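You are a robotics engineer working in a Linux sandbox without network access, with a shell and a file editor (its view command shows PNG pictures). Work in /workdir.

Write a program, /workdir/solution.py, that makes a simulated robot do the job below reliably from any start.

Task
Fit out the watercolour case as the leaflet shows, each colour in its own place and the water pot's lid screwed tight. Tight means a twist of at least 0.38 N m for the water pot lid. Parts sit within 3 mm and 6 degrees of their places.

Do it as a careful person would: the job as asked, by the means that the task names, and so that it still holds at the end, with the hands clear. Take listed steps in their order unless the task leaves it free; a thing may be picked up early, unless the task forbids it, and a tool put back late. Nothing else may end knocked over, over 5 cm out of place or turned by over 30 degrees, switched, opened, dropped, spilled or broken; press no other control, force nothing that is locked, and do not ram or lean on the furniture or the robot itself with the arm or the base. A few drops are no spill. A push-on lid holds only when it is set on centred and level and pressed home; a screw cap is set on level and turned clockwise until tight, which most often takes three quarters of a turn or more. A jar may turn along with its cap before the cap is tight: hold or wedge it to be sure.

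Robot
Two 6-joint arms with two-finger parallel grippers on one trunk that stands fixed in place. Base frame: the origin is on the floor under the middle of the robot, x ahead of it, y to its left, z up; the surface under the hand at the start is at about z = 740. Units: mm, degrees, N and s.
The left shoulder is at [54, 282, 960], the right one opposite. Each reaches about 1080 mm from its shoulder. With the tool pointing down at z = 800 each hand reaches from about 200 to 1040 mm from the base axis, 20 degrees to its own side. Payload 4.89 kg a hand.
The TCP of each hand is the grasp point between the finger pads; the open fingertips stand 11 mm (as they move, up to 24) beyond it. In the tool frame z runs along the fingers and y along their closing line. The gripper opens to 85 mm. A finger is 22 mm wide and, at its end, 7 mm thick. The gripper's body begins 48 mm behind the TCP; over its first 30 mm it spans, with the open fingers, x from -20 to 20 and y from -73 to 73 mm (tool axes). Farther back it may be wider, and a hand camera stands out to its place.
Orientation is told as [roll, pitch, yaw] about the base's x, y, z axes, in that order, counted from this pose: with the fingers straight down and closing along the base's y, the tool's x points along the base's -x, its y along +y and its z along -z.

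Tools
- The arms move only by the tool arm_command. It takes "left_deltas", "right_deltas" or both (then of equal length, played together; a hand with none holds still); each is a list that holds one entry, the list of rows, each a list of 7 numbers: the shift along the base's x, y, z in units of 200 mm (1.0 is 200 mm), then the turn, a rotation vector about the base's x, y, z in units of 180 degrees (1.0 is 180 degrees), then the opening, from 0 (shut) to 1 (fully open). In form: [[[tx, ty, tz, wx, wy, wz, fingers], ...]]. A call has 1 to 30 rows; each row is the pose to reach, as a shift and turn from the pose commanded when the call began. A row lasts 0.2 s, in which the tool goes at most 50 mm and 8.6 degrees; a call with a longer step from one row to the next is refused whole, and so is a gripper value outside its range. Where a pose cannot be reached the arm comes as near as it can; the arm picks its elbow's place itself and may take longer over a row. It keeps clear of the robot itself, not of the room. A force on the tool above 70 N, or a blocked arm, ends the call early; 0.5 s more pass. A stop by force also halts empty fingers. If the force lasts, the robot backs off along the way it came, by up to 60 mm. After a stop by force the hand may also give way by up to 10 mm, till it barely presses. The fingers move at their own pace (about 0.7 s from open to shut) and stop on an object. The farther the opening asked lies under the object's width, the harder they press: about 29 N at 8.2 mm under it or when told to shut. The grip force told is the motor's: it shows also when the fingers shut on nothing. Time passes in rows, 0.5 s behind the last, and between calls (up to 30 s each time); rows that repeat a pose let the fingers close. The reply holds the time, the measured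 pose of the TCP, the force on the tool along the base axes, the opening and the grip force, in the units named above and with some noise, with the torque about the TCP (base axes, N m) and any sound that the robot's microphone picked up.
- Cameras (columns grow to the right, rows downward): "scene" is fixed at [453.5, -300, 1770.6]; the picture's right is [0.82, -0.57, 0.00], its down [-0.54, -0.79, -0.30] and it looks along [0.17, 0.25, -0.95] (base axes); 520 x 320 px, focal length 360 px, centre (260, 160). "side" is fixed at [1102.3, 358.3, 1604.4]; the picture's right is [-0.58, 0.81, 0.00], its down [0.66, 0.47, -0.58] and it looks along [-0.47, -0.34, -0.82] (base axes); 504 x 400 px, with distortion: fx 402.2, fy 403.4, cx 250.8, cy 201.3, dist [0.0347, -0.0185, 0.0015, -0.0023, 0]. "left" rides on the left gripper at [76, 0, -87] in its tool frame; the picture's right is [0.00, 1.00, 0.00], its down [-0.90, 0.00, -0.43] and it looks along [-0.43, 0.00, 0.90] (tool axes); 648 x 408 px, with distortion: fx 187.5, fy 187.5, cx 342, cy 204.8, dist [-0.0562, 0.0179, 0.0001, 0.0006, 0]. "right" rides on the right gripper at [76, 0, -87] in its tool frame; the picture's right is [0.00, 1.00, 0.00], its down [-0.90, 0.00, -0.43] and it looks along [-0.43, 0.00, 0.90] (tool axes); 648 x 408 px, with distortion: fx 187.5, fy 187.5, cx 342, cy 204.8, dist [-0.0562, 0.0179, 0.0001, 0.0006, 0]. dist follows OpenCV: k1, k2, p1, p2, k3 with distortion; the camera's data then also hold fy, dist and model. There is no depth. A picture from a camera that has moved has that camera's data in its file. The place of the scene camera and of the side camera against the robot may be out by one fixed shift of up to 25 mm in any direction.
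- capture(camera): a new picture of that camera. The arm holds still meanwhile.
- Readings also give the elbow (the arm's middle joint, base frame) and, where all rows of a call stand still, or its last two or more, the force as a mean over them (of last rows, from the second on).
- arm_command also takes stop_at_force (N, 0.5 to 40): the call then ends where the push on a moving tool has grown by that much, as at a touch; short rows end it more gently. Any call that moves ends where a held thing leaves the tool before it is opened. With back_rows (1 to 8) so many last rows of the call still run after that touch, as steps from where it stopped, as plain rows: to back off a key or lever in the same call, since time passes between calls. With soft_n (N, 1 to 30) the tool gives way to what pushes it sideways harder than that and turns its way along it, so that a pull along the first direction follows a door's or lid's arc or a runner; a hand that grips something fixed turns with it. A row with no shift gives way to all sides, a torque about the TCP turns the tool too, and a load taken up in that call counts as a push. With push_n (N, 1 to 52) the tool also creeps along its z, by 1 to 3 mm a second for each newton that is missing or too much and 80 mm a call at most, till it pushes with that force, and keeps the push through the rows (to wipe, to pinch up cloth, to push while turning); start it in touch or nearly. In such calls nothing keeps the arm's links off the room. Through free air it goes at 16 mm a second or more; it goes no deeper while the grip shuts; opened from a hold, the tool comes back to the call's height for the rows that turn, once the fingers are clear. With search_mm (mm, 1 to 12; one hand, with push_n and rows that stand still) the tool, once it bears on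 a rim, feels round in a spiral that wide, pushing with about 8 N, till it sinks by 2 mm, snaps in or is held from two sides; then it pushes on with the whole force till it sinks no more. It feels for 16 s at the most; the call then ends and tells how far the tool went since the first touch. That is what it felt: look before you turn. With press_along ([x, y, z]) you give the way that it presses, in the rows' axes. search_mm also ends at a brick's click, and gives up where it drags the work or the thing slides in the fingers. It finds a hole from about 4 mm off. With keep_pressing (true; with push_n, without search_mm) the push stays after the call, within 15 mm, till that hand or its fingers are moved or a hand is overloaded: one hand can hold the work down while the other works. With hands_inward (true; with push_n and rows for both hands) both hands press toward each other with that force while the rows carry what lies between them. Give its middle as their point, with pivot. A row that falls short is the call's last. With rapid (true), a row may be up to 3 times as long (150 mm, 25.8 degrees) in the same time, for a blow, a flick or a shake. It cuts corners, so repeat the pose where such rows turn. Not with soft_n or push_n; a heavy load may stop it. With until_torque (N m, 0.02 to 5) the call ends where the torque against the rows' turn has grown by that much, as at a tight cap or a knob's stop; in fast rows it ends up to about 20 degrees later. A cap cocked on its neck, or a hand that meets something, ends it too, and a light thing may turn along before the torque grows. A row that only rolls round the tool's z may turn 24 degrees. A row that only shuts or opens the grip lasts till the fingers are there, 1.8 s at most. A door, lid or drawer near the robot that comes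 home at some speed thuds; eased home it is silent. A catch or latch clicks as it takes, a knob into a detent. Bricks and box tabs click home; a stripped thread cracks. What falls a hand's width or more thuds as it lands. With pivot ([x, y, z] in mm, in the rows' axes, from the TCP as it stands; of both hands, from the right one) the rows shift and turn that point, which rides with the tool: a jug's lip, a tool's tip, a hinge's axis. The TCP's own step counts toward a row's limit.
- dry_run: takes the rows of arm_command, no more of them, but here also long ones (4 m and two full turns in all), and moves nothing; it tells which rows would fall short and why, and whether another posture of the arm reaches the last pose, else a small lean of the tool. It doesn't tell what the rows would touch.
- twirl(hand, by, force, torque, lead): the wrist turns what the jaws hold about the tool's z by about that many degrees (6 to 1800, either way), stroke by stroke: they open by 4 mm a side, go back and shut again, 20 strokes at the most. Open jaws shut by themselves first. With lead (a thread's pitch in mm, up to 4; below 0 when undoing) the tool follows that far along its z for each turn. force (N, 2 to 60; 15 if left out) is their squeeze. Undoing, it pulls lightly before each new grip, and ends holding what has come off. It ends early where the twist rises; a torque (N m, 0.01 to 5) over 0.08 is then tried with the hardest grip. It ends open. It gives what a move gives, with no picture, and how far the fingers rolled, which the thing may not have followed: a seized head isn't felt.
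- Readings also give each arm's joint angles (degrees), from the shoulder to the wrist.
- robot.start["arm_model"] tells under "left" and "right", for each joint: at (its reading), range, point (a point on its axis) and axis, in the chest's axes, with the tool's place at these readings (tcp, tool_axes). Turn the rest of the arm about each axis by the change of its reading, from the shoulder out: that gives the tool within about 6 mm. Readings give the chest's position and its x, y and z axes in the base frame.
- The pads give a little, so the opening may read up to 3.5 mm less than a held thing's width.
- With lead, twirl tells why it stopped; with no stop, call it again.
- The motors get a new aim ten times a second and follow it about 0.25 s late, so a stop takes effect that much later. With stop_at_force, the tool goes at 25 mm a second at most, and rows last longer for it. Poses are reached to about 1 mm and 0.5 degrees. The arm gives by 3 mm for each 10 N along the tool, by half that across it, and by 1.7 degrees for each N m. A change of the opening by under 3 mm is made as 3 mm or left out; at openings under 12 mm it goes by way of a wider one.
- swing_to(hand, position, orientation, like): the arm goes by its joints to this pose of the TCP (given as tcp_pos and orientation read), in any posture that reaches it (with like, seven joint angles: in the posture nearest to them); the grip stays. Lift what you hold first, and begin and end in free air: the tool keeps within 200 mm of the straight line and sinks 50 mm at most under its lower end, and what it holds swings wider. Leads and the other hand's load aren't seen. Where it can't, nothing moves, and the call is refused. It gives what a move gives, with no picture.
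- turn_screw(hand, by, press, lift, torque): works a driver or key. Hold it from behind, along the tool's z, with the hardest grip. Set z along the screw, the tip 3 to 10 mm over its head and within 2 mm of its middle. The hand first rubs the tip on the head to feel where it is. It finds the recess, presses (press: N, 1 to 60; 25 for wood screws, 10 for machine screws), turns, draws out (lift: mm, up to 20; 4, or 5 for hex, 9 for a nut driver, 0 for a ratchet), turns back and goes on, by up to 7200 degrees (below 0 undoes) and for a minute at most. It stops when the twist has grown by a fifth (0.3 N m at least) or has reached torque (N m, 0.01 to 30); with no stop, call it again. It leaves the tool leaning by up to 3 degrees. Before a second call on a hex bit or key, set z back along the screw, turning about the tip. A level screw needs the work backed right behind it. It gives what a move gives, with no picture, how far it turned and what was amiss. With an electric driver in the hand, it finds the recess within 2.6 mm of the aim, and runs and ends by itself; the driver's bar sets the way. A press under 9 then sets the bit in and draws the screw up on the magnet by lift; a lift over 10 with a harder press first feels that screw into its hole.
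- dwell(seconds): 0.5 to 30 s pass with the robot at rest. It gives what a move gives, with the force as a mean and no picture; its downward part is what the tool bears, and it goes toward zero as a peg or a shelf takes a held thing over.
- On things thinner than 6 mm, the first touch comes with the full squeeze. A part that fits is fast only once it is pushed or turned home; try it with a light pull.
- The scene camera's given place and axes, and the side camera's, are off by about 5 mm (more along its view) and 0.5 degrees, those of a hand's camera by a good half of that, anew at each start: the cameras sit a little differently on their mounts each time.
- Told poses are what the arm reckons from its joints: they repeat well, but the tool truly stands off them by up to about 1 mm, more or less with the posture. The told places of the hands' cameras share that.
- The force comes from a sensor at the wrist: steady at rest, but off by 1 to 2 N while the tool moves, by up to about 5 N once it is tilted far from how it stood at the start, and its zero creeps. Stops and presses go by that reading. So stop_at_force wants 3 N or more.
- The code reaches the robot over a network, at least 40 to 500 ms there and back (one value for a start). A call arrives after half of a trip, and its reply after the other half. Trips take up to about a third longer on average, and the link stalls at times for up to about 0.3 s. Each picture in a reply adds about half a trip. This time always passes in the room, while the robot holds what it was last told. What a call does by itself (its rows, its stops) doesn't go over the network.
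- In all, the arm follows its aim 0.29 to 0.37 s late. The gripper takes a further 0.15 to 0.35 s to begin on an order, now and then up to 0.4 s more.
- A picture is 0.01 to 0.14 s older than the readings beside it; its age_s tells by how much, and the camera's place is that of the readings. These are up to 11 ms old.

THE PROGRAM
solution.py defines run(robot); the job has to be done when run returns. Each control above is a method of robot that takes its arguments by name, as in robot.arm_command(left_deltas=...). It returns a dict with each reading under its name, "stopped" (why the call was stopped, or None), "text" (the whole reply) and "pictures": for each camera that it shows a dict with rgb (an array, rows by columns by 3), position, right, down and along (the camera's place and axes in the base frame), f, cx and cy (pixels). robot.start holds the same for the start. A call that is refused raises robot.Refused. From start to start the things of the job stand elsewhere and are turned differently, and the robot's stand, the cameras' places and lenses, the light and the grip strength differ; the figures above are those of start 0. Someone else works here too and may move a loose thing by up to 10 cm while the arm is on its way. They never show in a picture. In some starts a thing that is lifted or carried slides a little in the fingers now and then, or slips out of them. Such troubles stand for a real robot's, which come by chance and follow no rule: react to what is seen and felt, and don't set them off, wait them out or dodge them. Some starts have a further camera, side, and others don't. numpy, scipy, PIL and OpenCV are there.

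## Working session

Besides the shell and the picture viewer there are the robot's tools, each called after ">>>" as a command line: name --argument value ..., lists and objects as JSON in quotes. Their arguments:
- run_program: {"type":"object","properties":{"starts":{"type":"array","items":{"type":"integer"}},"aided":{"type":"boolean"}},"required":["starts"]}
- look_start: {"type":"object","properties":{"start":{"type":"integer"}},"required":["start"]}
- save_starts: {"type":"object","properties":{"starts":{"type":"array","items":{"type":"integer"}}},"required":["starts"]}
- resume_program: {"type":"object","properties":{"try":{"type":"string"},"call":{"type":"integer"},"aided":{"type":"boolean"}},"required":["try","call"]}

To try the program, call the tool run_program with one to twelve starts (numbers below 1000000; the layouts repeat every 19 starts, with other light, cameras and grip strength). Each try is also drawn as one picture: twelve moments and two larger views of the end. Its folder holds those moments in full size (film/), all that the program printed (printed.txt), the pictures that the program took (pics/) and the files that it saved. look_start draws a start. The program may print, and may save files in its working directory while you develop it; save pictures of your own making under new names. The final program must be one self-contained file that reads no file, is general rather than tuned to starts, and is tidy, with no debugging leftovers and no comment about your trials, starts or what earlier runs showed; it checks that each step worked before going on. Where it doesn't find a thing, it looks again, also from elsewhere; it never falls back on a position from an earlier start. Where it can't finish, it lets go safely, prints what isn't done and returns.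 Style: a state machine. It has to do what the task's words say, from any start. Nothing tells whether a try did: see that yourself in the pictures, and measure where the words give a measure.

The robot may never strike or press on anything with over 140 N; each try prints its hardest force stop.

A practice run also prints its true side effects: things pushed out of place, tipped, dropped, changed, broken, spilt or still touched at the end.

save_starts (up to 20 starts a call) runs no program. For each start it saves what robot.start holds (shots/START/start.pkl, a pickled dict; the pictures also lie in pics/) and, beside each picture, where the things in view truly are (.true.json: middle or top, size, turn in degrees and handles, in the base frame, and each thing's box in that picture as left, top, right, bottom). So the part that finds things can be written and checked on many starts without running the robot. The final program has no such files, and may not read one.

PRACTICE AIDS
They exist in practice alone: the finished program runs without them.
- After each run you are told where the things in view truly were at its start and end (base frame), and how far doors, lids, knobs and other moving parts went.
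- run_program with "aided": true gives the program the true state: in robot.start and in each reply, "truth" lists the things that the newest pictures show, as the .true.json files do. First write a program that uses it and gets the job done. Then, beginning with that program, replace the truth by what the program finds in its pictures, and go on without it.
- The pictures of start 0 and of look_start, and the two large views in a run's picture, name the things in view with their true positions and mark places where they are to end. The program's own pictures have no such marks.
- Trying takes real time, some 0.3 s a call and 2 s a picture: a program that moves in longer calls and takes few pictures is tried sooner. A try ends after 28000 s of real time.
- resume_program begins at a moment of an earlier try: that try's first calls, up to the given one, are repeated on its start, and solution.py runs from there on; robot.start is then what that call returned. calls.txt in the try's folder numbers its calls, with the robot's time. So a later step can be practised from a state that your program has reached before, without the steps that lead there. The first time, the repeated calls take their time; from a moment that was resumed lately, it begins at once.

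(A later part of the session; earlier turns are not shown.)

```bash
cd /workdir && cat src/6_scene* src/7_arm* src/8_plan*
```

```text
# ---------------------------------------------------------------- what is where



class Part:
    """A part as last seen. A pan's step follows from its colour, so it may change."""

    def __init__(self, step):
        self.step, self.kind = step, step.kind
        self.pose, self.seated, self.is_tight, self.tries = None, False, False, 0
        self.paint, self.shadows = None, [None, None]

    def blocks(self):
        return [] if self.pose is None else moved(self.pose, self.kind.body)

    def shape(self):
        return PAINTED_PAN if is_coloured(self.paint) else self.kind.shape

    def colour(self):
        return list(PAINTS).index(self.step.name.split()[0])

    def is_pale(self):
        return self.kind is PAN and not is_coloured(self.paint)

    def shows_cake(self):
        """Whether a close look found the rim shadow of a cake of paint on this pan's top."""
        top, bottom = self.shadows
        return top is not None and (top > 0.07 or bottom is not None and top >= bottom)

    def is_doubtful(self):
        """Whether this is a pan that has yet to show its paint from above."""
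        return self.kind is PAN and (self.paint is None or self.is_pale() and not self.shows_cake())

    def is_miscast(self):
        """Whether this is a pan that was dealt a colour which suits it badly."""
        return self.kind is PAN and not self.is_doubtful() and self.paint[self.colour()] > self.paint.min() + 1

    def take(self, sighting):
        self.share = sighting.share
        if self.pose is not None and self.pose[:3, 2] @ sighting.pose[:3, 2] < 0:
            self.turn_over()
        paint = sighting.paint if tilt_of(sighting.pose) < 45 else None
        self.paint = paint if paint is None or self.paint is None else (self.paint + 2 * paint) / 3
        self.pose = sighting.pose

    def turn_over(self):
        self.pose, self.paint, self.shadows = self.pose @ turn(180 * Y), None, self.shadows[::-1]


class Scene:
    """The work station, the case and the parts."""

    def __init__(self, case):
        self.station = self.case = case
        self.parts = [Part(step) for step in LEAFLET]
        self.refuted = []

    def is_in_case(self, pose):
        return not Obstacles(moved(self.case, [CASE_OUTLINE])).clear(place_of(pose), 1)

    def levels_at(self, kind, pose):
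        """The heights of what a part may lie on there."""
        beyond = (np.abs(place_of(inverse(self.station @ MAT[0]) @ pose)) - MAT[1])[:2].max()
        if self.is_in_case(pose):
            levels = [FLOOR, FLOOR + (6 if kind is BRUSH else 3)]
        else:
            levels = [0] * int(beyond < kind.size.max() / 2) + [-MAT_THICKNESS] * int(beyond > -15) \
                + [REST_HEIGHT] * (kind is BRUSH)
        return self.station[2, 3] + np.array(levels)

    def best_views(self, views, pose, count=4):
        """The nearest views that show a place and its surroundings."""
        around = place_of(pose) + 18 * np.array([X, -X, Y, -Y])
        screens = moved(self.station, LEAFLET_STAND + [TUB])
        showing = (v for v in views if v.sees(around).all() and not hidden(v.eye, place_of(pose)[None], screens)[0])
        return sorted(showing, key=lambda v: np.linalg.norm(v.eye - place_of(pose)))[:count]

    def of_kind(self, kind):
        return [part for part in self.parts if part.kind is kind]

    def part_blocks(self, but=None):
        return [b for part in self.parts if part is not but for b in part.blocks()]

    def standing(self, but=None):
        """Everything that stands on the table or the mat."""
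        return moved(self.station, FURNITURE) + moved(self.case, CASE.blocks + [CASE_FLOOR]) + self.part_blocks(but)

    def obstacles(self, but=None, extra=()):
        return Obstacles(moved(self.station, [TABLE, MAT]) + self.standing(but) + list(extra))

    def screens(self, part, point):
        """What may hide the edges of a part near this point."""
        blocks = moved(self.station, [MAT] + LEAFLET_STAND) + moved(self.case, CASE.blocks) \
            + [b for other in self.parts if other is not part and other.kind is not RAIL for b in other.blocks()]
        return [b for b in blocks if Obstacles([b]).clear(point, 2) and not Obstacles([b]).clear(point, 90)]

    def seat(self, part):
        if part.kind is LID:
            pot = self.of_kind(POT)[0]
            return self.case @ part.step.seat if not pot.seated else shift(*place_of(pot.pose - self.seat(pot))[:2], 0) \
                @ self.case @ part.step.seat
        return self.case @ part.step.seat

    def misfit(self, part, pose):
        """How far a pose is from the part's seat, in mm and degrees."""
        seat = self.seat(part)
        if part.kind.is_round:
            angle = tilt_of(pose)
        elif part.kind is BRUSH:
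            angle = angle_between(pose[:3, 0], seat[:3, 0])
        else:
            angle = min(angle_apart(seat @ spin(yaw), pose) for yaw in part.kind.turns)
        return np.linalg.norm(place_of(pose) - place_of(seat)), angle

    def measure(self, part, views):
        """A part's pose near where it is thought to be, and the share of its edges that bear it out."""
        blocks = self.screens(part, place_of(part.pose))
        return fit(part.shape(), part.pose, views, [1.5, 1.5, 0.7, 2, 2, 3], blocks, reaches=(4, 3, 2))

    def refresh(self, part, views):
        pose, share = fit(part.shape(), part.pose, views, [0.5, 0.5, 0.01, 0.01, 0.01, 0.01], self.screens(part, place_of(part.pose)))
        if share > SURE_SHARE:
            part.pose = pose

    def is_seated(self, part, views):
        return True

    def note_seated(self, part):
        part.seated = True

    def join_lid_and_pot(self, lid_pose):
        """From now on the two are one part."""
        pot, lid = self.of_kind(POT)[0], self.of_kind(LID)[0]
        shut = Part(SHUT_POT_STEP)
        shut.pose = put_at(lid_pose, [*lid_pose[:2, 3], self.seat(shut)[2, 3]])
        self.parts[self.parts.index(pot):self.parts.index(lid) + 1] = [shut]
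        return shut

    def refute(self, part):
        self.refuted.append((part.kind, part.pose))
        part.pose = None

    def follow_case(self, views):
        """Updates the case's pose, and that of all that lies in it; tells whether it was seen."""
        blocks = self.part_blocks()
        spread = [5, 5, 0.01, 0.01, 0.01, 3]
        case, share = fit(CASE, self.case, views, spread, blocks)
        if share < 0.4:
            x, y, z = place_of(self.case)
            yaws = yaw_of(self.case) + np.arange(-40, 41, 2)
            for guess in itertools.islice(spot(CASE, views, (x - 300, x + 300, y - 350, y + 350), z, yaws, 3), 3):
                near = moved(guess @ inverse(self.case), blocks)
                case, share = max((case, share), fit(CASE, guess, views, spread, near, reaches=(8, 5, 3, 2, 2)),
                                  key=lambda result: result[1])
        if share < LEAST_SHARE:
            return False
        for part in self.parts:
            if part.seated:
                part.pose = case @ inverse(self.case) @ part.pose
        self.case = case
        return True

    def sight(self, part, guess, views):
        return locate(part.kind, guess, views, self.levels_at(part.kind, guess), self.screens(part, place_of(guess)))

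    def is_taken(self, pose):
        """Whether something else is known to be at this place; a pan may lie in a rail, though."""
        blocks = moved(self.station, LEAFLET_STAND + [TUB]) + moved(self.case, CASE_WALLS) \
            + [b for part in self.parts if not (part.kind is RAIL and part.seated) for b in part.blocks()]
        x, y, _ = carry(inverse(self.station), place_of(pose))
        on_table = -204 < x < (200 if abs(y) > 160 else 110) and abs(y) < 540
        return not (on_table and Obstacles(blocks).clear(place_of(pose), 5))

    def find(self, kind, views, in_case):
        """Gives poses to the parts of a kind that have none, as far as the views show them in or beside the case."""
        missing = [part for part in self.of_kind(kind) if part.pose is None]
        if not missing:
            return
        ground = corners(*(moved(self.case, [CASE_OUTLINE]) if in_case else moved(self.station, [TABLE]))[0])
        area = np.ravel([(axis.min() - 20, axis.max() + 20) for axis in ground.T[:2]])
        yaws = [0] if kind.is_round else np.arange(0, 180, 4 if kind.size[0] > 100 else 12)
        z = self.station[2, 3] + kind.size[2] / 2 + (8 if kind is BRUSH or in_case else -3)
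        sightings = []
        for guess in itertools.islice(spot(kind.shape, views, area, z, yaws, 1.5 if kind is PAN else 2, kind.hues), 400):
            if self.is_in_case(guess) == in_case and not self.is_taken(guess):
                near = self.best_views(views, guess)
                if len(near) > 1 and (kind is PAN or hue_fits(kind, guess, near)):
                    sightings.append(self.sight(missing[0], guess, near))
                    if sightings[-1].share > SURE_SHARE and not self.is_taken(sightings[-1].pose):
                        missing.pop(0).take(sightings.pop())
            if not missing or sum(s.share < LEAST_SHARE for s in sightings) > (8 if in_case else 25):
                break
        for sighting in sorted(sightings, key=lambda s: -s.share):
            doubted = any(other is kind and distance(pose, sighting.pose) < 12 for other, pose in self.refuted)
            if missing and sighting.share > LEAST_SHARE + 0.12 * in_case and not (doubted or self.is_taken(sighting.pose)):
                missing.pop(0).take(sighting)

    def survey(self, views):
        """Forgets the loose parts that the views show to be gone, and seeks all that are missing."""
        for part in self.parts:
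            near = [] if part.pose is None or part.seated else self.best_views(views, part.pose)
            if len(near) > 1 and np.linalg.norm(near[1].eye - place_of(part.pose)) < 300:
                sighting = self.sight(part, part.pose, near)
                part.take(sighting)
                if sighting.share < LEAST_SHARE:
                    part.pose = None
            if part.pose is None:
                part.paint, part.shadows = None, [None, None]
        for in_case, kind in itertools.product((False, True), (RAIL, BRUSH, SHUT_POT, POT, LID, DISH, SPONGE, PAN)):
            self.find(kind, views, in_case)
        self.deal_colours()

    def deal_colours(self):
        """Gives each loose pan the free place whose colour suits it best, all things considered."""
        places = [i for i, part in enumerate(self.parts) if part.kind is PAN and not part.seated]
        pans = [self.parts[i] for i in places]
        steps, colours = [pan.step for pan in pans], [pan.colour() for pan in pans]
        costs = [BLANK_COSTS * (pan.pose is not None) if pan.paint is None else pan.paint for pan in pans]
        for row, column in zip(*linear_sum_assignment(np.reshape(costs, (-1, len(PAINTS)))[:, colours])):
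            pans[row].step, self.parts[places[column]] = steps[column], pans[row]


# ---------------------------------------------------------------- the arms

class Setback(Exception):
    """Something went otherwise than planned."""


class Arm:
    """One arm: its readings, its commanded pose (aim), its reach and its camera."""

    def __init__(self, robot, name):
        start = robot.start
        self.robot, self.name, self.side = robot, name, 1 if name == 'left' else -1
        self.shoulder = np.add(start['arm_model'][name]['point'][0], start['chest position'])
        self.mount, self.wood = np.eye(4), np.ones(3)
        self.read(start)
        self.aim, self.opening = self.pose, FULL_OPENING

    def read(self, reply):
        roll, pitch, yaw = reply[f'{self.name}_orientation']
        self.pose = shift(reply[f'{self.name}_tcp_pos']) @ spin(yaw) @ turn(pitch * Y) @ turn(roll * X) @ DOWN
        self.width, self.squeeze = reply[f'{self.name}_width'], reply[f'{self.name}_grasp_force']
        self.twist = reply[f'{self.name}_wrist_torque'][2]

    def wrist(self, position, axis):
        """For a TCP and tool axis: the wrist's joints, its middle link's direction and the arm's stretch."""
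        joint = position - 242 * axis
        x, y, _ = joint - self.shoulder
        azimuth = np.arctan2(y, x) + self.side * np.arcsin(134 / max(np.hypot(x, y), 134))
        across = np.array([-np.sin(azimuth), np.cos(azimuth), 0])
        link = unit(np.cross(axis, across))
        way = joint - 100 * link - self.shoulder
        joints = joint - np.array([0 * link, 100 * link, 100 * link - 127 * self.side * across])
        return joints, link, np.linalg.norm(way - (way @ across) * across)

    def roll(self, tool):
        """The last joint's angle at this pose."""
        _, link, _ = self.wrist(place_of(tool), tool[:3, 2])
        return np.degrees(np.arctan2(-link @ tool[:3, 1], -link @ tool[:3, 0]))

    def posed(self, position, axis, roll):
        _, link, _ = self.wrist(position, axis)
        tool = shift(position)
        tool[:3, :3] = np.c_[-link, np.cross(link, axis), axis]
        return tool @ spin(-roll)

    def reaches(self, tool, slack=0):
        return self.wrist(place_of(tool), tool[:3, 2])[2] < 809 + slack and abs(self.roll(tool)) < 168 + slack

    def room(self, tool, obstacles, limit, load=()):
        """How far the hand, the wrist and a load stay from the obstacles at this pose, up to a limit."""
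        points = np.vstack([hand_points(round(self.opening)), np.reshape(load, (-1, 3))])
        joints = self.wrist(place_of(tool), tool[:3, 2])[0]
        return min(obstacles.gap(carry(tool, points), limit), obstacles.gap(joints, limit + 60) - 60)

    def drawn_in(self, tool):
        """The pose, moved toward the shoulder as far as the arm's length demands."""
        joints, _, stretch = self.wrist(place_of(tool), tool[:3, 2])
        return shift(unit((self.shoulder - joints[0]) * [1, 1, 0]) * 1.1 * max(0, stretch - 806)) @ tool

    def line(self, start, goal, step, arc=8):
        """Poses along a straight line, in steps that a row can take and with the roll kept in range."""
        ends = np.array([[*place_of(pose), *pose[:3, 2], self.roll(pose)] for pose in (start, goal)])
        count = max(1, int(np.ceil(np.linalg.norm(ends[1, :3] - ends[0, :3]) / step)))
        while True:
            poses = [self.posed(p[:3], unit(p[3:6]), p[6]) for p in np.linspace(*ends, count + 1)]
            widest = max(angle_apart(a, b) for a, b in zip(poses, poses[1:]))
            if widest < arc + 0.2:
                return poses[1:]
            count = int(count * widest / arc) + 1

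    def play(self, poses, **options):
        """Runs through poses in as few calls as may be; tells whether a stop that was asked for ended it."""
        while poses:
            batch = list(itertools.takewhile(lambda pose: angle_apart(self.aim, pose) < 150, poses[:30]))
            rows = [[*place_of(pose - self.aim) / 200, *turn_of(pose @ inverse(self.aim)) / 180,
                     self.opening / FULL_OPENING] for pose in batch]
            try:
                reply = self.robot.arm_command(**{f'{self.name}_deltas': [np.array(rows).tolist()]}, **options)
            except self.robot.Refused as refusal:
                raise Setback(f'a move was refused: {refusal}') from refusal
            self.read(reply)
            poses, self.aim = poses[len(batch):], batch[-1]
            if reply['stopped']:
                self.aim = self.pose
                if 'asked' in reply['stopped'] or 'search_mm' in options and 'sank' in reply['stopped']:
                    return True
                raise Setback(reply['stopped'])
        return False

    def go(self, *goals, step=45):
        """Moves through free air, pausing at each corner."""
        self.play([pose for start, goal in zip((self.aim,) + goals, goals) for pose in self.line(start, goal, step) + [goal]])
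        error = place_of(self.pose - self.aim)
        if np.linalg.norm(error) > 5 or angle_apart(self.pose, self.aim) > 4:
            self.aim = self.pose
            raise Setback(f'the {self.name} arm fell short')
        self.aim = shift(0.3 * error) @ self.aim

    def withdraw(self, way):
        """Leaves what it has touched, gently at first."""
        near = shift(9 * unit(way)) @ self.aim
        self.play(self.line(self.aim, near, 3) + self.line(near, self.drawn_in(shift(way) @ self.aim), 15))
        self.aim = self.pose

    def feel(self, goal, creep, step, force):
        """Moves toward a goal, in short steps over the last stretch; tells whether something was touched."""
        way = place_of(goal - self.aim)
        near = shift(-unit(way) * min(creep, 0.9 * np.linalg.norm(way))) @ goal
        return self.play(self.line(self.aim, near, 4.5) + self.line(near, goal, step), stop_at_force=force)

    def press(self, poses, force, **options):
        """Runs through poses while pushing along the tool, then takes the push off."""
        if not self.play(poses, push_n=force, **options):
            self.aim = self.pose @ shift(0.3 * force * Z)
            self.play([self.pose])

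    def set_jaws(self, opening):
        self.opening = float(np.clip(opening, 0, FULL_OPENING))
        self.play([self.aim] * 2)

    def look(self):
        picture = self.robot.capture(camera=self.name)['pictures'][self.name]
        return View(picture, self.mount, moved(self.pose, finger_blocks(self.width) + palm_blocks(self.width)), self.wood)


# ---------------------------------------------------------------- planning

Grip = namedtuple('Grip', 'pose width opening')
Plan = namedtuple('Plan', 'arm grip target seats')
HOVER, RELEASE_GAP, STEEPEST = 45.0, 7.0, 60.0


@functools.lru_cache(maxsize=None)
def holds(kind, seating):
    """The ways to hold a kind: the tool's poses in its frame, the widths, and how much each is disliked."""
    is_long = kind.size[0] > 100
    yaws = range(0, 360, 15 if kind.is_round else 180 if seating or is_long else 90)
    most = kind.leans if seating or is_long else 180
    found = []
    for yaw, lean, offset, ease in itertools.product(yaws, range(-most, most + 1, 5), kind.offsets, (0, 1.5, 3)):
        width = kind.size[1 if yaw % 180 == 0 else 0]
        if offset == kind.offsets[0] or yaw % 180 == 0:
            pose = shift(offset * X) @ spin(yaw) @ turn(lean * Y) @ DOWN @ shift((kind.depth - ease - fingertip(width)) * Z)
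            found.append((pose, width, 1.5 * ease + 0.04 * abs(offset - kind.offsets[0]) + 0.2 * abs(lean) * seating))
    return tuple(np.array(column) for column in zip(*found))


class Planner:
    """Works out how to take a part and where to put it: into its seat, or down again in a better way."""

    def __init__(self, scene, arms, part):
        self.scene, self.arms, self.part, self.kind = scene, arms, part, part.kind
        self.obstacles = scene.obstacles(but=part)

    def allows(self, arm, tool, opening, width):
        return (arm.reaches(tool) and self.obstacles.clear(carry(tool, finger_points(opening, width)), 1.0)
                and self.obstacles.clear(carry(tool, palm_points(opening)), 4.0)
                and self.obstacles.clear(arm.wrist(place_of(tool), tool[:3, 2])[0], 62))

    def can_take(self, arm, grip, pose):
        tools = (pose @ grip.pose @ shift(-back * Z) for back in (0, 15, HOVER))
        return all(self.allows(arm, tool, grip.opening, grip.width) for tool in tools)

    def can_put(self, arm, grip, target):
        tool = target @ grip.pose
        return arm.reaches(shift(25 * Z) @ tool) and self.allows(arm, tool, grip.width + RELEASE_GAP, grip.width)

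    def grips(self, pose, seating):
        """Yields arms and grips for the part at this pose, the handiest first; obstacles are not heeded."""
        poses, widths, costs = holds(self.kind, seating)
        tools = pose @ poses
        tilts = np.degrees(np.arccos(np.clip(-tools[:, 2, 2], -1, 1)))
        leans = np.degrees(np.arccos(np.clip(-poses[:, 2, 2], -1, 1)))
        costs = costs + 0.05 * tilts + 0.04 * np.abs(leans) + 6 * np.abs(tools[:, 2, 1])
        options = []
        for arm in self.arms:
            turning = 3 - np.einsum('ij,nij->n', arm.aim[:3, :3], tools[:, :3, :3])
            effort = costs + 0.5 * np.sqrt(np.abs(turning)) + distance(arm.aim, pose) / 300
            options += [(effort[i] + tight, arm, Grip(poses[i], widths[i], widths[i] + gap))
                        for i in np.flatnonzero(tilts <= STEEPEST + 0.5) if arm.reaches(tools[i])
                        for gap, tight in ((14, 0), (9, 1), (6, 3))]
        for _, arm, grip in sorted(options, key=lambda option: option[0]):
            yield arm, grip

    def seat_for(self, arm, grip):
        """The pose in its seat to which this arm can bring the part, or None."""
        seat, kind = self.scene.seat(self.part), self.kind
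        if kind is LID and arm.name != 'right' or angle_between(grip.pose[:3, 2], -Z) > kind.leans + 8:
            return None
        targets = [seat @ spin(yaw - kind.is_round * heading_of(grip.pose)) for yaw in kind.turns]
        if not kind.is_round:
            targets.sort(key=lambda target: abs(arm.roll(target @ grip.pose) - 0.5 * arm.roll(arm.aim)))
        return next((target for target in targets if self.can_put(arm, grip, target)), None)

    def direct(self, pose):
        for arm, grip in self.grips(pose, True):
            target = self.seat_for(arm, grip)
            if target is not None and self.can_take(arm, grip, pose):
                return Plan(arm, grip, target, True)
        return None

    def spots(self):
        """Free places on the mat, the handiest first."""
        standing, seat = Obstacles(self.scene.standing(but=self.part)), self.scene.seat(self.part)
        places = [self.scene.station @ shift(x, y, 0) for x in range(-135, 60, 25) for y in range(-385, 386, 22)]
        rooms = [standing.gap(place_of(place) + 7 * Z, 65) for place in places]
        costs = [0.04 * (distance(place, seat) + distance(place, self.part.pose)) - room for place, room in zip(places, rooms)]
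        spots = []
        for i in np.argsort(costs):
            if rooms[i] > 33 and all(distance(places[i], spot) > 45 for spot in spots):
                spots.append(places[i])
        return spots

    def rests(self, arm, grip, roll):
        """Yields ways to lay the part down, rolled so far from upright: where it is let go, and how it then lies."""
        axis, floor = grip.pose[:3, 1], Obstacles([block(-900, 900, -900, 900, -900, 0)])
        for amiss in (0, 10, -10) + (20, -20) * (roll == 0 and self.kind is PAN):
            held, lying = (shift(self.kind.height(a) * Z) @ a for a in (turn((roll + amiss) * axis), turn(roll * axis)))
            points = carry(held @ grip.pose, np.vstack([finger_points(grip.width + RELEASE_GAP, grip.width),
                                                        palm_points(grip.width + RELEASE_GAP)]))
            if angle_between((held @ grip.pose)[:3, 2], -Z) > STEEPEST + 0.5 or not floor.clear(points, 1.0):
                continue
            for spot in self.spots:
                frames = sorted((spot @ spin(yaw) for yaw in range(0, 360, 30)),
                                key=lambda frame: abs(arm.roll(frame @ held @ grip.pose)))
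                fitting = (frame for frame in frames if self.can_put(arm, grip, frame @ held) and self.lies_free(frame @ lying))
                for frame in itertools.islice(fitting, 2):
                    yield frame @ held, frame @ lying

    def lies_free(self, pose):
        points = carry(shift(12 * Z) @ pose, skin(self.kind.body, 12.0))
        over_mat = Obstacles(moved(self.scene.station @ shift(0, 0, 20), [(MAT[0], MAT[1] + [-8, -8, 100])]))
        return self.obstacles.clear(points, 6) and not any(over_mat.clear(point, 0.1) for point in points[::3])

    def leads_on(self, pose, rolls):
        """Whether the part can be dealt with from this pose, with so many more re-layings."""
        if tilt_of(pose) > 45:
            return rolls > 0 and self.detour(pose, rolls - 1) is not None
        return self.direct(pose) is not None and not (self.part.is_doubtful() and self.peep(pose) is None)

    def rest_for(self, arm, grip, rolls, options=(0,)):
        for roll in options:
            for held, lying in itertools.islice(self.rests(arm, grip, roll), 30 if roll == 0 else 3):
                if self.leads_on(lying, rolls):
                    return held
        return None

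    def detour(self, pose, rolls=2):
        """A plan to lay the part down again: upright if that can be done, else on the way to it."""
        for options in ((0,), (90, -90), (180,))[:rolls + 1]:
            takes = ((arm, grip) for arm, grip in self.grips(pose, False)
                     if any(abs(angle_between((turn(roll * grip.pose[:3, 1]) @ grip.pose)[:3, 2], -Z)) < STEEPEST + 20
                            for roll in options) and self.can_take(arm, grip, pose))
            for arm, grip in itertools.islice(takes, 60):
                target = self.rest_for(arm, grip, rolls, options)
                if target is not None:
                    return Plan(arm, grip, target, False)
        return None

    def peep(self, pan):
        """An arm and a pose from which its camera sees a flat pan's rim from close by, or None."""
        options = [(arm, shift(place_of(pan)) @ spin(yaw_of(pan if pan[2, 2] > 0 else pan @ DOWN) + yaw)
                    @ shift(-45, 0, 58) @ turn(-45 * Y) @ DOWN @ shift(-CAMERA_AT))
                   for arm in self.arms for yaw in (0, 180, 90, 270)]
        options.sort(key=lambda option: distance(option[0].aim, pan) + abs(option[0].roll(option[1])))
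        return next(((arm, tool) for arm, tool in options
                     if arm.reaches(tool) and arm.room(tool, self.obstacles, 8) >= 8), None)


def route(arm, goal, ground, obstacles, load):
    """Corners of a free way to a goal: short hops go straight, all else passes over the tallest part."""
    def raised(tool, height, back):
        lowest = carry(tool, np.vstack([hand_points(round(arm.opening)), np.reshape(load, (-1, 3))]))[:, 2].min()
        return arm.drawn_in(shift(-back, 0, max(0, ground + height - lowest)) @ tool)

    start = arm.aim
    margin = 0.8 * min(arm.room(tool, obstacles, 15, load) for tool in (start, goal)) - 0.3
    ways = [[goal]] * int(distance(start, goal) < 30 and angle_apart(start, goal) < 30)
    ways += [[raised(start, height, 0), raised(start, height, back), raised(goal, height, back), raised(goal, height, 0), goal]
             for height, back in ((62, 0), (100, 0), (100, 70), (150, 140), (220, 220))]
    for way in ways:
        way = [b for a, b in zip([start] + way, way) if not np.allclose(a, b, atol=1e-3)] or [goal]
        poses = (pose for a, b in zip([start] + way, way) for pose in arm.line(a, b, 20))
        if all(arm.reaches(pose, 6) and arm.room(pose, obstacles, 15, load) >= margin for pose in poses):
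            return way
    raise Setback(f'the {arm.name} arm has no free way')


def vantage(arm, point, height, obstacles):
    """A pose from which the arm's camera looks down on a point from about this height, or None."""
    for back, up in itertools.product(range(20, 300, 30), (0, 40)):
        lean = max(0, np.degrees(np.arctan2(back, height + up)) - 15)
        tool = shift(point + [-back, 0, height + up]) @ turn(-lean * Y) @ DOWN @ shift(-CAMERA_AT)
        if arm.reaches(tool) and arm.room(tool, obstacles, 25) >= 25:
            return tool
    return None


Clamp = namedtuple('Clamp', 'pot holder headings')


def plan_clamp(planner, left, right, grip):
    """Where the right hand can hold the pot out by its lid for the left to take it, and the stroke it then has."""
    for spot, height, heading in itertools.product(planner.spots, (62, 81), (-25, -35, -45, -55, -15)):
        foot = shift(place_of(spot) + height * Z) @ spin(heading)
        pot = foot @ shift(SHUT_POT.size[2] / 2 * Z)
        holder = foot @ shift(8, 0, 18) @ turn(-65 * Y) @ DOWN @ shift(11, 0, -fingertip(36))
        turners = {yaw: put_at(spin(heading + yaw) @ DOWN, place_of(pot @ grip.pose)) for yaw in range(225, 134, -10)}
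        headings = [heading + yaw for yaw, tool in turners.items()
                    if right.reaches(tool) and right.roll(tool) > 0 and right.room(tool, planner.obstacles, 8) >= 8]
        if len(headings) > 7 and all(left.reaches(tool) and left.room(tool, planner.obstacles, 8) >= 8
                                     for tool in (holder, holder @ shift(-100 * Z))):
            return Clamp(pot, holder, (headings[0], headings[-1]))
    return None
```

```bash
cd /workdir && cat src/9_job*; cat rv.py dev.py sub.py mk.py lg.sh
```

```text
# ---------------------------------------------------------------- the job

MOST_SETBACKS, MOST_TRIES, MOST_SEARCHES = 40, 14, 4
TIGHT = 0.55


class Job:
    """The state machine: each state is a method that gives the next state, or None at the end."""

    def __init__(self, robot):
        self.arms = self.left, self.right = Arm(robot, 'left'), Arm(robot, 'right')
        self.scene = self.part = self.plan = self.clamp = self.lost_at = self.gripped_at = None
        self.holding = False
        self.setbacks = self.searches = self.inspections = 0

    def run(self):
        state = self.set_up
        while state:
            try:
                state = state()
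            except Setback as setback:
                print(f'Setback{f" with the {self.part.step.name}" if self.part else ""}: {setback}')
                self.setbacks += 1
                if self.setbacks > MOST_SETBACKS + 3:
                    break
                state = self.recover if self.scene else self.set_up
        undone = [part.step.name for part in self.scene.parts if not part.seated] if self.scene else ['everything']
        print(f'Not done: {", ".join(undone)}.' if undone else 'The case is fitted out.')

    # ------------------------------------------------------------ moving about

    def move(self, arm, goal, extra=()):
        """Takes an arm to a goal, with what it holds and round all that is known."""
        carrying = self.holding and arm is self.plan.arm
        load = carry(inverse(self.plan.grip.pose), skin(self.part.kind.body, 12.0)) if carrying else ()
        obstacles = self.scene.obstacles(but=self.part if self.holding else None, extra=extra)
        arm.go(*route(arm, goal, self.scene.station[2, 3], obstacles, load))

    def park(self, arm):
        place = shift(480, 520 * arm.side, 1050) @ DOWN
        if distance(arm.aim, place) > 10:
            self.move(arm, place) if self.scene else arm.go(place)

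    def travel(self, arm, goal):
        self.park(self.right if arm is self.left else self.left)
        self.move(arm, goal)

    def tour(self, arm, points, height):
        """Pictures of points, which are given in the station's frame."""
        views = []
        arm.opening = FULL_OPENING
        for x, y in points:
            tool = vantage(arm, carry(self.scene.station, [x, y, 0]), height, self.scene.obstacles())
            if tool is not None:
                self.travel(arm, tool)
                views.append(arm.look())
        return views

    def sweep(self, arm, height=210, offset=0):
        """Pictures of an arm's half of the table."""
        rows = [(-110, y) for y in (60, 190, 320, 450)] + [(60, y) for y in (450, 320, 190, 60)]
        return self.tour(arm, [(x + offset / 2, arm.side * (y - offset)) for x, y in rows], height)

    def views_of(self, pose, reach, height):
        """Pictures from round a place."""
        x, y, _ = place_of(inverse(self.scene.station) @ pose)
        arm = min(self.arms, key=lambda a: np.linalg.norm(a.shoulder - place_of(pose)))
        return self.tour(arm, [(min(x + reach * i, 90), y + 1.2 * reach * j)
                               for i, j in ((-1, -1), (-1, 1), (1, 1), (1, -1))], height)

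    # ------------------------------------------------------------ finding things

    def find_case(self, arm):
        views = []
        for x, y in ((560, 150), (620, -40), (700, 60)):
            arm.go(shift(x, y * arm.side, 1150 + 0.5 * (x - 560)) @ DOWN @ shift(-CAMERA_AT))
            views.append(arm.look())
            for guess in itertools.islice(spot(CASE, views, (350, 1050, -500, 500), MAT_HEIGHT, range(-180, 180, 4), 3), 3):
                case, share = fit(CASE, guess, views, [20, 20, 6, 0.01, 0.01, 5], reaches=(5, 4, 3, 2, 2))
                if share > 0.4:
                    return put_at(case, [*case[:2, 3], MAT_HEIGHT])
        raise Setback('the case is not in sight')

    def study_case(self, arm, case):
        """Calibrates the arm's camera on the case and notes the mat's colour; gives the case and the pictures."""
        views, s = [], arm.side
        for x, y, z, heading, lean in ((-50, 20, 200, 0, (0, 0)), (-20, 60, 200, -100, (0, 0)), (-20, -20, 200, 70, (0, 0)),
                                       (-130, 40, 180, -20, (0, -25)), (-40, 140, 200, 0, (-25 * s, 0))):
            arm.go(arm.drawn_in(shift(place_of(case) + [x, y * s, z]) @ turn([*lean, 0]) @ spin(heading * s)
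                                @ DOWN @ shift(-CAMERA_AT)))
            views.append(arm.look())
        case, arm.mount, share = calibrate(case, views)
        if share < 0.4:
            raise Setback('the case was not seen clearly')
        mat = carry(case, [[x, s * y, 0] for x in range(-160, 80, 12) for y in range(170, 410, 12)])
        arm.wood = np.median(np.vstack([sample(view.rgb, view.project(mat[view.sees(mat)])[0]) for view in views]), 0)
        for view in views:
            view.wood = arm.wood
        return case, views

    def set_up(self):
        self.scene, views = None, []
        self.park(self.right)
        case = self.find_case(self.left)
        for arm in self.arms:
            if self.scene:
                self.park(self.left)
            case, pictures = self.study_case(arm, case)
            self.scene = Scene(midway(self.scene.case, case) if self.scene else case)
            views += pictures + self.sweep(arm)
        self.scene.survey(views)
        return self.choose

    def seek(self):
        """Looks for what is missing: round where it was lost, else over the whole table, each time from elsewhere."""
        self.searches += 1
        if self.lost_at is not None:
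            views, self.lost_at = self.views_of(self.lost_at, 55, 200), None
        else:
            height, offset = ((190, 40), (160, -20), (220, 65))[self.searches % 3]
            views = [view for arm in self.arms for view in self.sweep(arm, height, offset)]
        self.scene.follow_case(self.scene.best_views(views, self.scene.case))
        self.scene.survey(views)
        return self.choose

    # ------------------------------------------------------------ taking a part

    def next_part(self):
        """The leaflet's next part; but before any pan is seated, all pans are to show their colour."""
        loose = [part for part in self.scene.parts if not part.seated]
        doubtful = [part for part in loose if part.pose is not None and part.is_doubtful()]
        return doubtful[0] if doubtful and loose[0].kind is PAN else loose[0]

    def choose(self):
        if all(part.seated for part in self.scene.parts):
            return self.inspect
        self.part = part = self.next_part()
        missing = any(other.pose is None for other in self.scene.parts)
        if (missing and self.searches < 2) or ((part.pose is None or part.is_miscast()) and self.searches < MOST_SEARCHES):
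            return self.seek
        part.tries += 1
        return self.finish if part.pose is None or part.tries > MOST_TRIES else self.look

    def make_plan(self):
        part, planner = self.part, Planner(self.scene, self.arms, self.part)
        self.plan = (not part.is_doubtful() and planner.direct(part.pose)) or planner.detour(part.pose)
        if not self.plan:
            self.scene.refute(part)
            raise Setback('no way to take it')
        return self.plan.arm, part.pose @ self.plan.grip.pose @ shift(-HOVER * Z)

    def look(self):
        """Measures the part from beside and from above the place of the grip."""
        part, scene = self.part, self.scene
        arm, hover = self.make_plan()
        arm.opening, obstacles, views = self.plan.grip.opening, scene.obstacles(), []
        asides = [shift(20 * Z) @ hover @ shift(x, y, 0) for x, y in ((-95, 35), (-95, -35), (0, 75), (0, -75), (50, 0))]
        asides.append(shift(-60, 0, 40) @ hover)
        asides = (arm.drawn_in(tool) for tool in asides)
        for tool in [*itertools.islice((t for t in asides if arm.reaches(t) and arm.room(t, obstacles, 15) >= 15), 1), hover]:
            self.travel(arm, tool)
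            views.append(arm.look())
        sighting = scene.sight(part, part.pose, views)
        if sighting.share < LEAST_SHARE + 0.07:
            scene.refute(part)
            self.lost_at = hover
            raise Setback('it is not where it was seen')
        part.take(sighting)
        scene.deal_colours()
        if part is not self.next_part():
            return self.choose
        if part.is_doubtful() and tilt_of(part.pose) < 8 and Planner(scene, self.arms, part).peep(part.pose):
            return self.peep
        taker, start = self.make_plan()
        return self.take if taker is arm and distance(start, hover) < 15 and angle_apart(start, hover) < 25 else self.choose

    def peep(self):
        """Tells a pan of white paint from one that lies upside down."""
        pan = self.part
        arm, tool = Planner(self.scene, self.arms, pan).peep(pan.pose)
        self.travel(arm, tool)
        view = arm.look()
        pose, share = fit(PAN.shape, pan.pose, [view], [1, 1, 0.01, 0.01, 0.01, 2], reaches=(6, 4, 3))
        if share > 0.2:
            pan.shadows[0] = rim_shadow(pose, view)
            if not pan.shows_cake():
                pan.turn_over()
            self.scene.deal_colours()
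        return self.choose

    def holds(self):
        arm, grip, kind = self.plan.arm, self.plan.grip, self.part.kind
        return -kind.give < arm.width - grip.width < 2.5

    def grasp(self, arm, grip):
        tool = self.part.pose @ grip.pose
        arm.opening = grip.opening
        self.move(arm, tool @ shift((10 - HOVER) * Z))
        if arm.feel(tool, 16, 2.5, 6) and np.linalg.norm(place_of(tool - arm.pose)) > 2:
            arm.withdraw(-35 * tool[:3, 2])
            raise Setback('the fingers met something')
        arm.set_jaws(grip.width - self.part.kind.squeeze)
        if not self.holds():
            self.let_go(arm, grip.opening)
            raise Setback('the grip missed')

    def take(self):
        """Grips the part and lifts it; a round part is first centred by a grip across the one that counts."""
        part, (arm, grip, _, seats) = self.part, self.plan
        if seats and part.kind.is_round and tilt_of(part.pose) < 3:
            planner = Planner(self.scene, self.arms, part)
            crosswise = (grip._replace(pose=spin(yaw) @ grip.pose) for yaw in (90, -90, 75, -75, 60, -60))
            for across in itertools.islice((g for g in crosswise if planner.can_take(arm, g, part.pose)), 1):
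                self.grasp(arm, across)
                self.let_go(arm, across.opening)
        self.grasp(arm, grip)
        self.holding = True
        self.gripped_at = self.in_hand(arm.look()) if seats else None
        arm.withdraw(40 * Z)
        return self.bring

    def in_hand(self, view):
        arm, grip, _, _ = self.plan
        return seat_in_hand(self.part.shape(), arm.pose @ inverse(grip.pose), arm.pose, view)

    def let_go(self, arm, opening):
        arm.set_jaws(opening)
        self.holding = False
        arm.withdraw(HOVER * Z)

    # ------------------------------------------------------------ putting it down

    def bring(self):
        """Takes the part over its target; over a seat, looks at the case and at how the part sits in the hand."""
        part, scene, (arm, grip, target, seats) = self.part, self.scene, self.plan
        self.travel(arm, shift(25 * Z) @ target @ grip.pose)
        if not self.holds():
            raise Setback('it left the fingers')
        if not seats:
            return self.lay
        view = arm.look()
        if not scene.follow_case([view]):
            raise Setback('the case is not where it was')
        held_at = self.in_hand(view)
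        if None not in (held_at, self.gripped_at) and abs(held_at - self.gripped_at) > (1 if part.kind is LID else 3.5):
            raise Setback('it slid in the fingers')
        self.plan = Plan(arm, grip, Planner(scene, self.arms, part).seat_for(arm, grip), True)
        if self.plan.target is None:
            raise Setback('its seat is out of reach')
        if np.linalg.norm(place_of(shift(25 * Z) @ self.plan.target @ grip.pose - arm.pose)) > 12:
            part.tries += 1
            return self.bring if part.tries <= MOST_TRIES else self.recover
        return self.start_lid if part.kind is LID else self.seat

    def lower(self, depth):
        """Lowers the part on its target till it touches; gives how far above the target it then is."""
        arm, grip, target, _ = self.plan
        tool = target @ grip.pose
        arm.go(shift(18 * Z) @ tool)
        arm.feel(shift(-depth * Z) @ tool, 8 + depth, 1, 4)
        return arm.pose[2, 3] - tool[2, 3]

    def lay(self):
        part, (arm, grip, target, _) = self.part, self.plan
        self.lower(3)
        part.pose = lying_flat(part.kind, target, [self.scene.station[2, 3]])
        self.let_go(arm, grip.width + RELEASE_GAP)
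        return self.choose

    def seat(self):
        part, (arm, grip, target, _) = self.part, self.plan
        height = self.lower(3)
        if height > part.kind.rim:
            arm.press([arm.aim] * 3, 8, search_mm=4)
            height = arm.pose[2, 3] - (target @ grip.pose)[2, 3]
        if height > part.kind.rim:
            arm.withdraw(30 * Z)
            raise Setback('it does not go into its seat')
        part.pose = target
        self.let_go(arm, grip.width + RELEASE_GAP)
        return self.check

    def check(self):
        """Makes sure that the part lies in its seat."""
        part, scene, arm = self.part, self.scene, self.plan.arm
        views = [arm.look()]
        if not scene.is_seated(part, views):
            views += self.views_of(part.pose, 40, 170)
            if not scene.is_seated(part, views):
                self.lost_at = part.pose
                scene.survey(views)
                raise Setback('it does not lie in its seat')
        scene.note_seated(part)
        self.searches = 0
        return self.choose

    # ------------------------------------------------------------ the lid

    def start_lid(self):
        """Turns the lid on the pot in its ring till it has sunk into the thread, so that the pot hangs on it."""
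        arm, grip, target, _ = self.plan
        if abs(self.lower(4)) > 3.5:
            arm.withdraw(25 * Z)
            raise Setback('it did not come to rest on the pot')
        rest = arm.pose[2, 3]
        for _ in range(3):
            start = arm.aim
            arm.press([start @ spin(yaw) for yaw in np.arange(7.5, 211, 7.5)], 10)
            if rest - arm.pose[2, 3] > 3:
                break
            arm.set_jaws(grip.opening)
            arm.go(start)
            arm.set_jaws(grip.width - LID.squeeze)
        else:
            arm.withdraw(25 * Z)
            raise Setback('it does not find the thread')
        self.part = self.scene.join_lid_and_pot(arm.pose @ inverse(grip.pose))
        self.plan = Plan(arm, grip._replace(pose=inverse(self.part.pose) @ arm.pose), None, False)
        arm.withdraw(60 * Z)
        return self.clamp_pot

    def hand_blocks(self, arm):
        return moved(arm.aim, palm_blocks(FULL_OPENING) + HOUSING + moved(inverse(self.plan.grip.pose), SHUT_POT.body))

    def clamp_pot(self):
        """The left hand takes the pot that hangs from the right."""
        left, right, grip = self.left, self.right, self.plan.grip
        left.opening = 56
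        clamp = plan_clamp(Planner(self.scene, self.arms, self.part), left, right, grip)
        if not clamp:
            raise Setback('no room for both hands')
        tool = clamp.pot @ grip.pose
        self.travel(right, spin_about(tool, np.mean(clamp.headings) - heading_of(tool)))
        self.move(left, clamp.holder @ shift(-100 * Z), self.hand_blocks(right))
        self.clamp = clamp
        if left.feel(clamp.holder, 30, 3, 6):
            raise Setback('the left fingers met something')
        left.set_jaws(0)
        if not 32 < left.width < 41:
            raise Setback('the pot does not hang on its lid')
        return self.tighten

    def tighten(self):
        """Turns the lid stroke by stroke till the twist is well over what counts as tight."""
        arm, (first, last) = self.right, self.clamp.headings
        place = place_of(arm.aim) + 2.5 * Z
        for stroke in range(16):
            begin, end = (shift(place - min(1.5, 0.25 * stroke) * Z) @ spin(yaw) @ DOWN for yaw in (first, last))
            arm.set_jaws(50)
            arm.go(begin)
            arm.set_jaws(0)
            slack = arm.twist
            if arm.play(arm.line(begin, end, 45, 5) + [end], until_torque=0.15):
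                while abs(arm.twist - slack) < TIGHT and wrap(heading_of(arm.aim) - last) > 0:
                    arm.play([arm.aim @ spin(2)] * 2)
                if abs(arm.twist - slack) >= TIGHT:
                    self.part.is_tight = True
                    return self.hand_back
        raise Setback('the lid does not get tight')

    def unclamp(self):
        self.left.set_jaws(56)
        self.left.withdraw(-100 * self.left.aim[:3, 2])
        self.clamp = None
        self.move(self.left, shift(480, 520, 1050) @ DOWN, self.hand_blocks(self.right))

    def hand_back(self):
        """The right hand takes the shut pot over, to put it back into its ring."""
        arm, clamp = self.right, self.clamp
        arm.set_jaws(50)
        arm.go(put_at(spin(np.mean(clamp.headings)) @ DOWN, place_of(arm.aim)))
        arm.set_jaws(0)
        grip = self.plan.grip._replace(pose=inverse(clamp.pot) @ arm.pose)
        self.plan = Plan(arm, grip, Planner(self.scene, self.arms, self.part).seat_for(arm, grip), True)
        self.unclamp()
        self.gripped_at = None
        if self.plan.target is None:
            raise Setback('no way back to the ring')
        return self.bring

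    # ------------------------------------------------------------ setbacks and the end

    def recover(self):
        """Lays down what is still held, or notes where it was lost."""
        if self.clamp:
            self.right.set_jaws(0)
            self.unclamp()
        if self.holding:
            part, (arm, grip, _, _) = self.part, self.plan
            arm.play([arm.aim])
            part.pose = arm.pose @ inverse(grip.pose)
            if self.holds():
                planner = Planner(self.scene, self.arms, part)
                rests = itertools.chain.from_iterable(planner.rests(arm, grip, roll) for roll in (0, 90, -90, 180))
                self.plan = Plan(arm, grip, next(rests, [None])[0], False)
                if self.plan.target is not None and self.setbacks <= MOST_SETBACKS + 1:
                    return self.bring
                arm.feel(shift(-200 * Z) @ arm.aim, 200, 3, 4)
            self.lost_at, part.pose = part.pose, None
            self.let_go(arm, grip.opening)
        return self.choose if self.setbacks < MOST_SETBACKS else self.finish

    def inspect(self):
        """Looks the whole case over once more."""
        self.part, self.inspections = None, self.inspections + 1
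        views = self.views_of(self.scene.case, 55, 180)
        self.scene.follow_case(views)
        for part in self.scene.parts:
            part.seated = self.scene.is_seated(part, self.scene.best_views(views, part.pose))
        if all(part.seated for part in self.scene.parts) or self.inspections > 2:
            return self.finish
        self.scene.survey(views)
        return self.choose

    def finish(self):
        for arm in self.arms:
            self.park(arm)
        return None


def run(robot):
    Job(robot).run()
from dev import *
from PIL import Image
class Lazy(dict):
    def __missing__(e,k):
        assert k=='view'
        p=dict(e['pic']); p['rgb']=np.array(Image.open(e['file']).convert('RGB'))
        return View(p,e['mount'],moved(e['tool'],finger_blocks(e['width'])+palm_blocks(e['width'])),e['wood'])
def load(run):
    V=pickle.load(open(f'/workdir/runs/{run}/V.pkl','rb')); out={}
    fs=sorted((f for f in glob.glob(f'/workdir/runs/{run}/pics/*.png') if '/000_' not in f),key=lambda f:int(f.split('/')[-1].split('_')[0]))
    for e,f in zip(V,fs):
        assert e['hand'] in f; out[e['n']]=Lazy(e,file=f)
    return out
def show(ims,c=2,name='a'): cv2.imwrite(f'/workdir/v/{name}.png',grid(ims,c)[...,::-1])
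def tpose(t):
    return t
def plot(xs,ys,title='',lo=0,hi=255,w=300,h=220,mean=True):
    im=np.full((h,w,3),255,np.uint8); X_=((xs-xs[0])/(xs[-1]-xs[0])*(w-1)); rng=np.random.default_rng(1)
    for g in np.arange(np.ceil(xs[0]),xs[-1],2): cv2.line(im,(int(np.interp(g,xs,X_)),0),(int(np.interp(g,xs,X_)),h),(150,150,150) if g==0 else (230,230,230),1)
    f=lambda y:np.c_[X_,(hi-y)/(hi-lo)*h].round().astype(np.int32)
    for y in ys[::max(1,len(ys)//20)]: cv2.polylines(im,[f(y)],False,[int(c) for c in rng.integers(60,230,3)],1,cv2.LINE_AA)
    if len(ys) and mean: cv2.polylines(im,[f(np.mean(ys,0))],False,(0,0,0),2,cv2.LINE_AA)
    cv2.putText(im,title,(3,h-5),0,.45,(0,0,0),1); im[:,0]=0; im[0]=0; return im
import os,pickle,glob,time; os.system('python /workdir/mk.py')
from M import *
from mos import data,grid,save
np.set_printoptions(precision=2,suppress=True,linewidth=160)
NS=[int(f.split('start')[1].split('/')[0]) for f in sorted(glob.glob('/workdir/runs/01[01]_*/P.pkl'))]
def toolpose(p):
    T=shift(p['tcp']); T[:3,:3]=Rotation.from_euler('xyz',p['ori'],degrees=True).as_matrix()@np.diag([-1,1,-1.]); return T
def view(p,m=np.eye(4),w=85,wood=np.array([175,135,97.])): return View(p,m,moved(toolpose(p),finger_blocks(w)+palm_blocks(w)),wood)
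def matcol(case,V):
    pts=carry(case,[[x,y,0] for x in range(-160,80,12) for y in [*range(-400,-170,12),*range(180,410,12)]]); return np.median(np.vstack([sample(v.rgb,v.project(pts[v.sees(pts)])[0]) for v in V]),0)
def truth(P): return list({(t['name'],tuple(t['centre'])):t for p in P for t in (p['truth'] or [])}.values())
def draw(shape,pose,v,blocks=[],s=4,r=None,reach=2):
    pts,g,o,f=match_edges(shape,pose,v,reach,list(blocks)); px=v.project(pts)[0]
    im=cv2.resize(v.rgb,None,fx=s,fy=s,interpolation=cv2.INTER_CUBIC).clip(0,255).astype(np.uint8)
    for u,k,d in zip(px,f,o): cv2.circle(im,tuple(np.round((u+.5)*s-.5).astype(int)),1,(0,255,0) if k and abs(d)<.8 else (255,0,255) if k else (255,0,0),-1)
    if r:
        c=(v.project(place_of(pose))[0]*s).astype(int).clip(0,[647*s,407*s]); im=np.pad(im,((r*s,r*s),(r*s,r*s),(0,0)))[c[1]:c[1]+2*r*s,c[0]:c[0]+2*r*s]
    return im

def wire(v,blocks,s=1,im=None,col=(0,255,0)):
    if im is None: im=cv2.resize(v.rgb,None,fx=s,fy=s,interpolation=cv2.INTER_CUBIC).clip(0,255).astype(np.uint8)
    for b in blocks:
        C=corners(*b)
        for i in range(8):
            for k in(1,2,4):
                if not i&k:
                    px,ok=v.project(C[i]+np.linspace(0,1,30)[:,None]*(C[i|k]-C[i]))
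                    for u in px[ok]: cv2.circle(im,tuple(np.round((u+.5)*s-.5).astype(int)),0 if s<2 else 1,col,-1)
    return im
def sub(f,a,b):
    f='/workdir/src/'+[x for x in __import__('os').listdir('/workdir/src') if x.startswith(str(f)) and x.endswith('.py')][0]
    s=open(f).read(); assert s.count(a)==1,(f,a[:60],s.count(a)); open(f,'w').write(s.replace(a,b))
def between(f,a,b,new):
    f='/workdir/src/'+[x for x in __import__('os').listdir('/workdir/src') if x.startswith(str(f)) and x.endswith('.py')][0]
    s=open(f).read(); assert s.count(a)==1,(f,a,s.count(a)); i=s.index(a); j=s.index(b,i) if b else len(s); open(f,'w').write(s[:i]+new+s[j:])
import glob,sys,os
def text(): return ''.join(open(f).read() for f in sorted(glob.glob('/workdir/src/[0-9]*.py')))
t='/workdir/.M%d'%os.getpid(); open(t,'w').write(text()); os.replace(t,'/workdir/M.py')
if len(sys.argv)>1:
    open('/workdir/solution.py','w').write(text()+''.join(open(f).read() for f in sys.argv[1:] if f!='final'))
#!/bin/bash
# lg.sh RUN [regex]
grep -v '   #' /workdir/runs/$1/log.txt | grep -v '^ *[0-9.]*      ' | grep -E "${2:-.}" | cut -c1-${3:-200}
```

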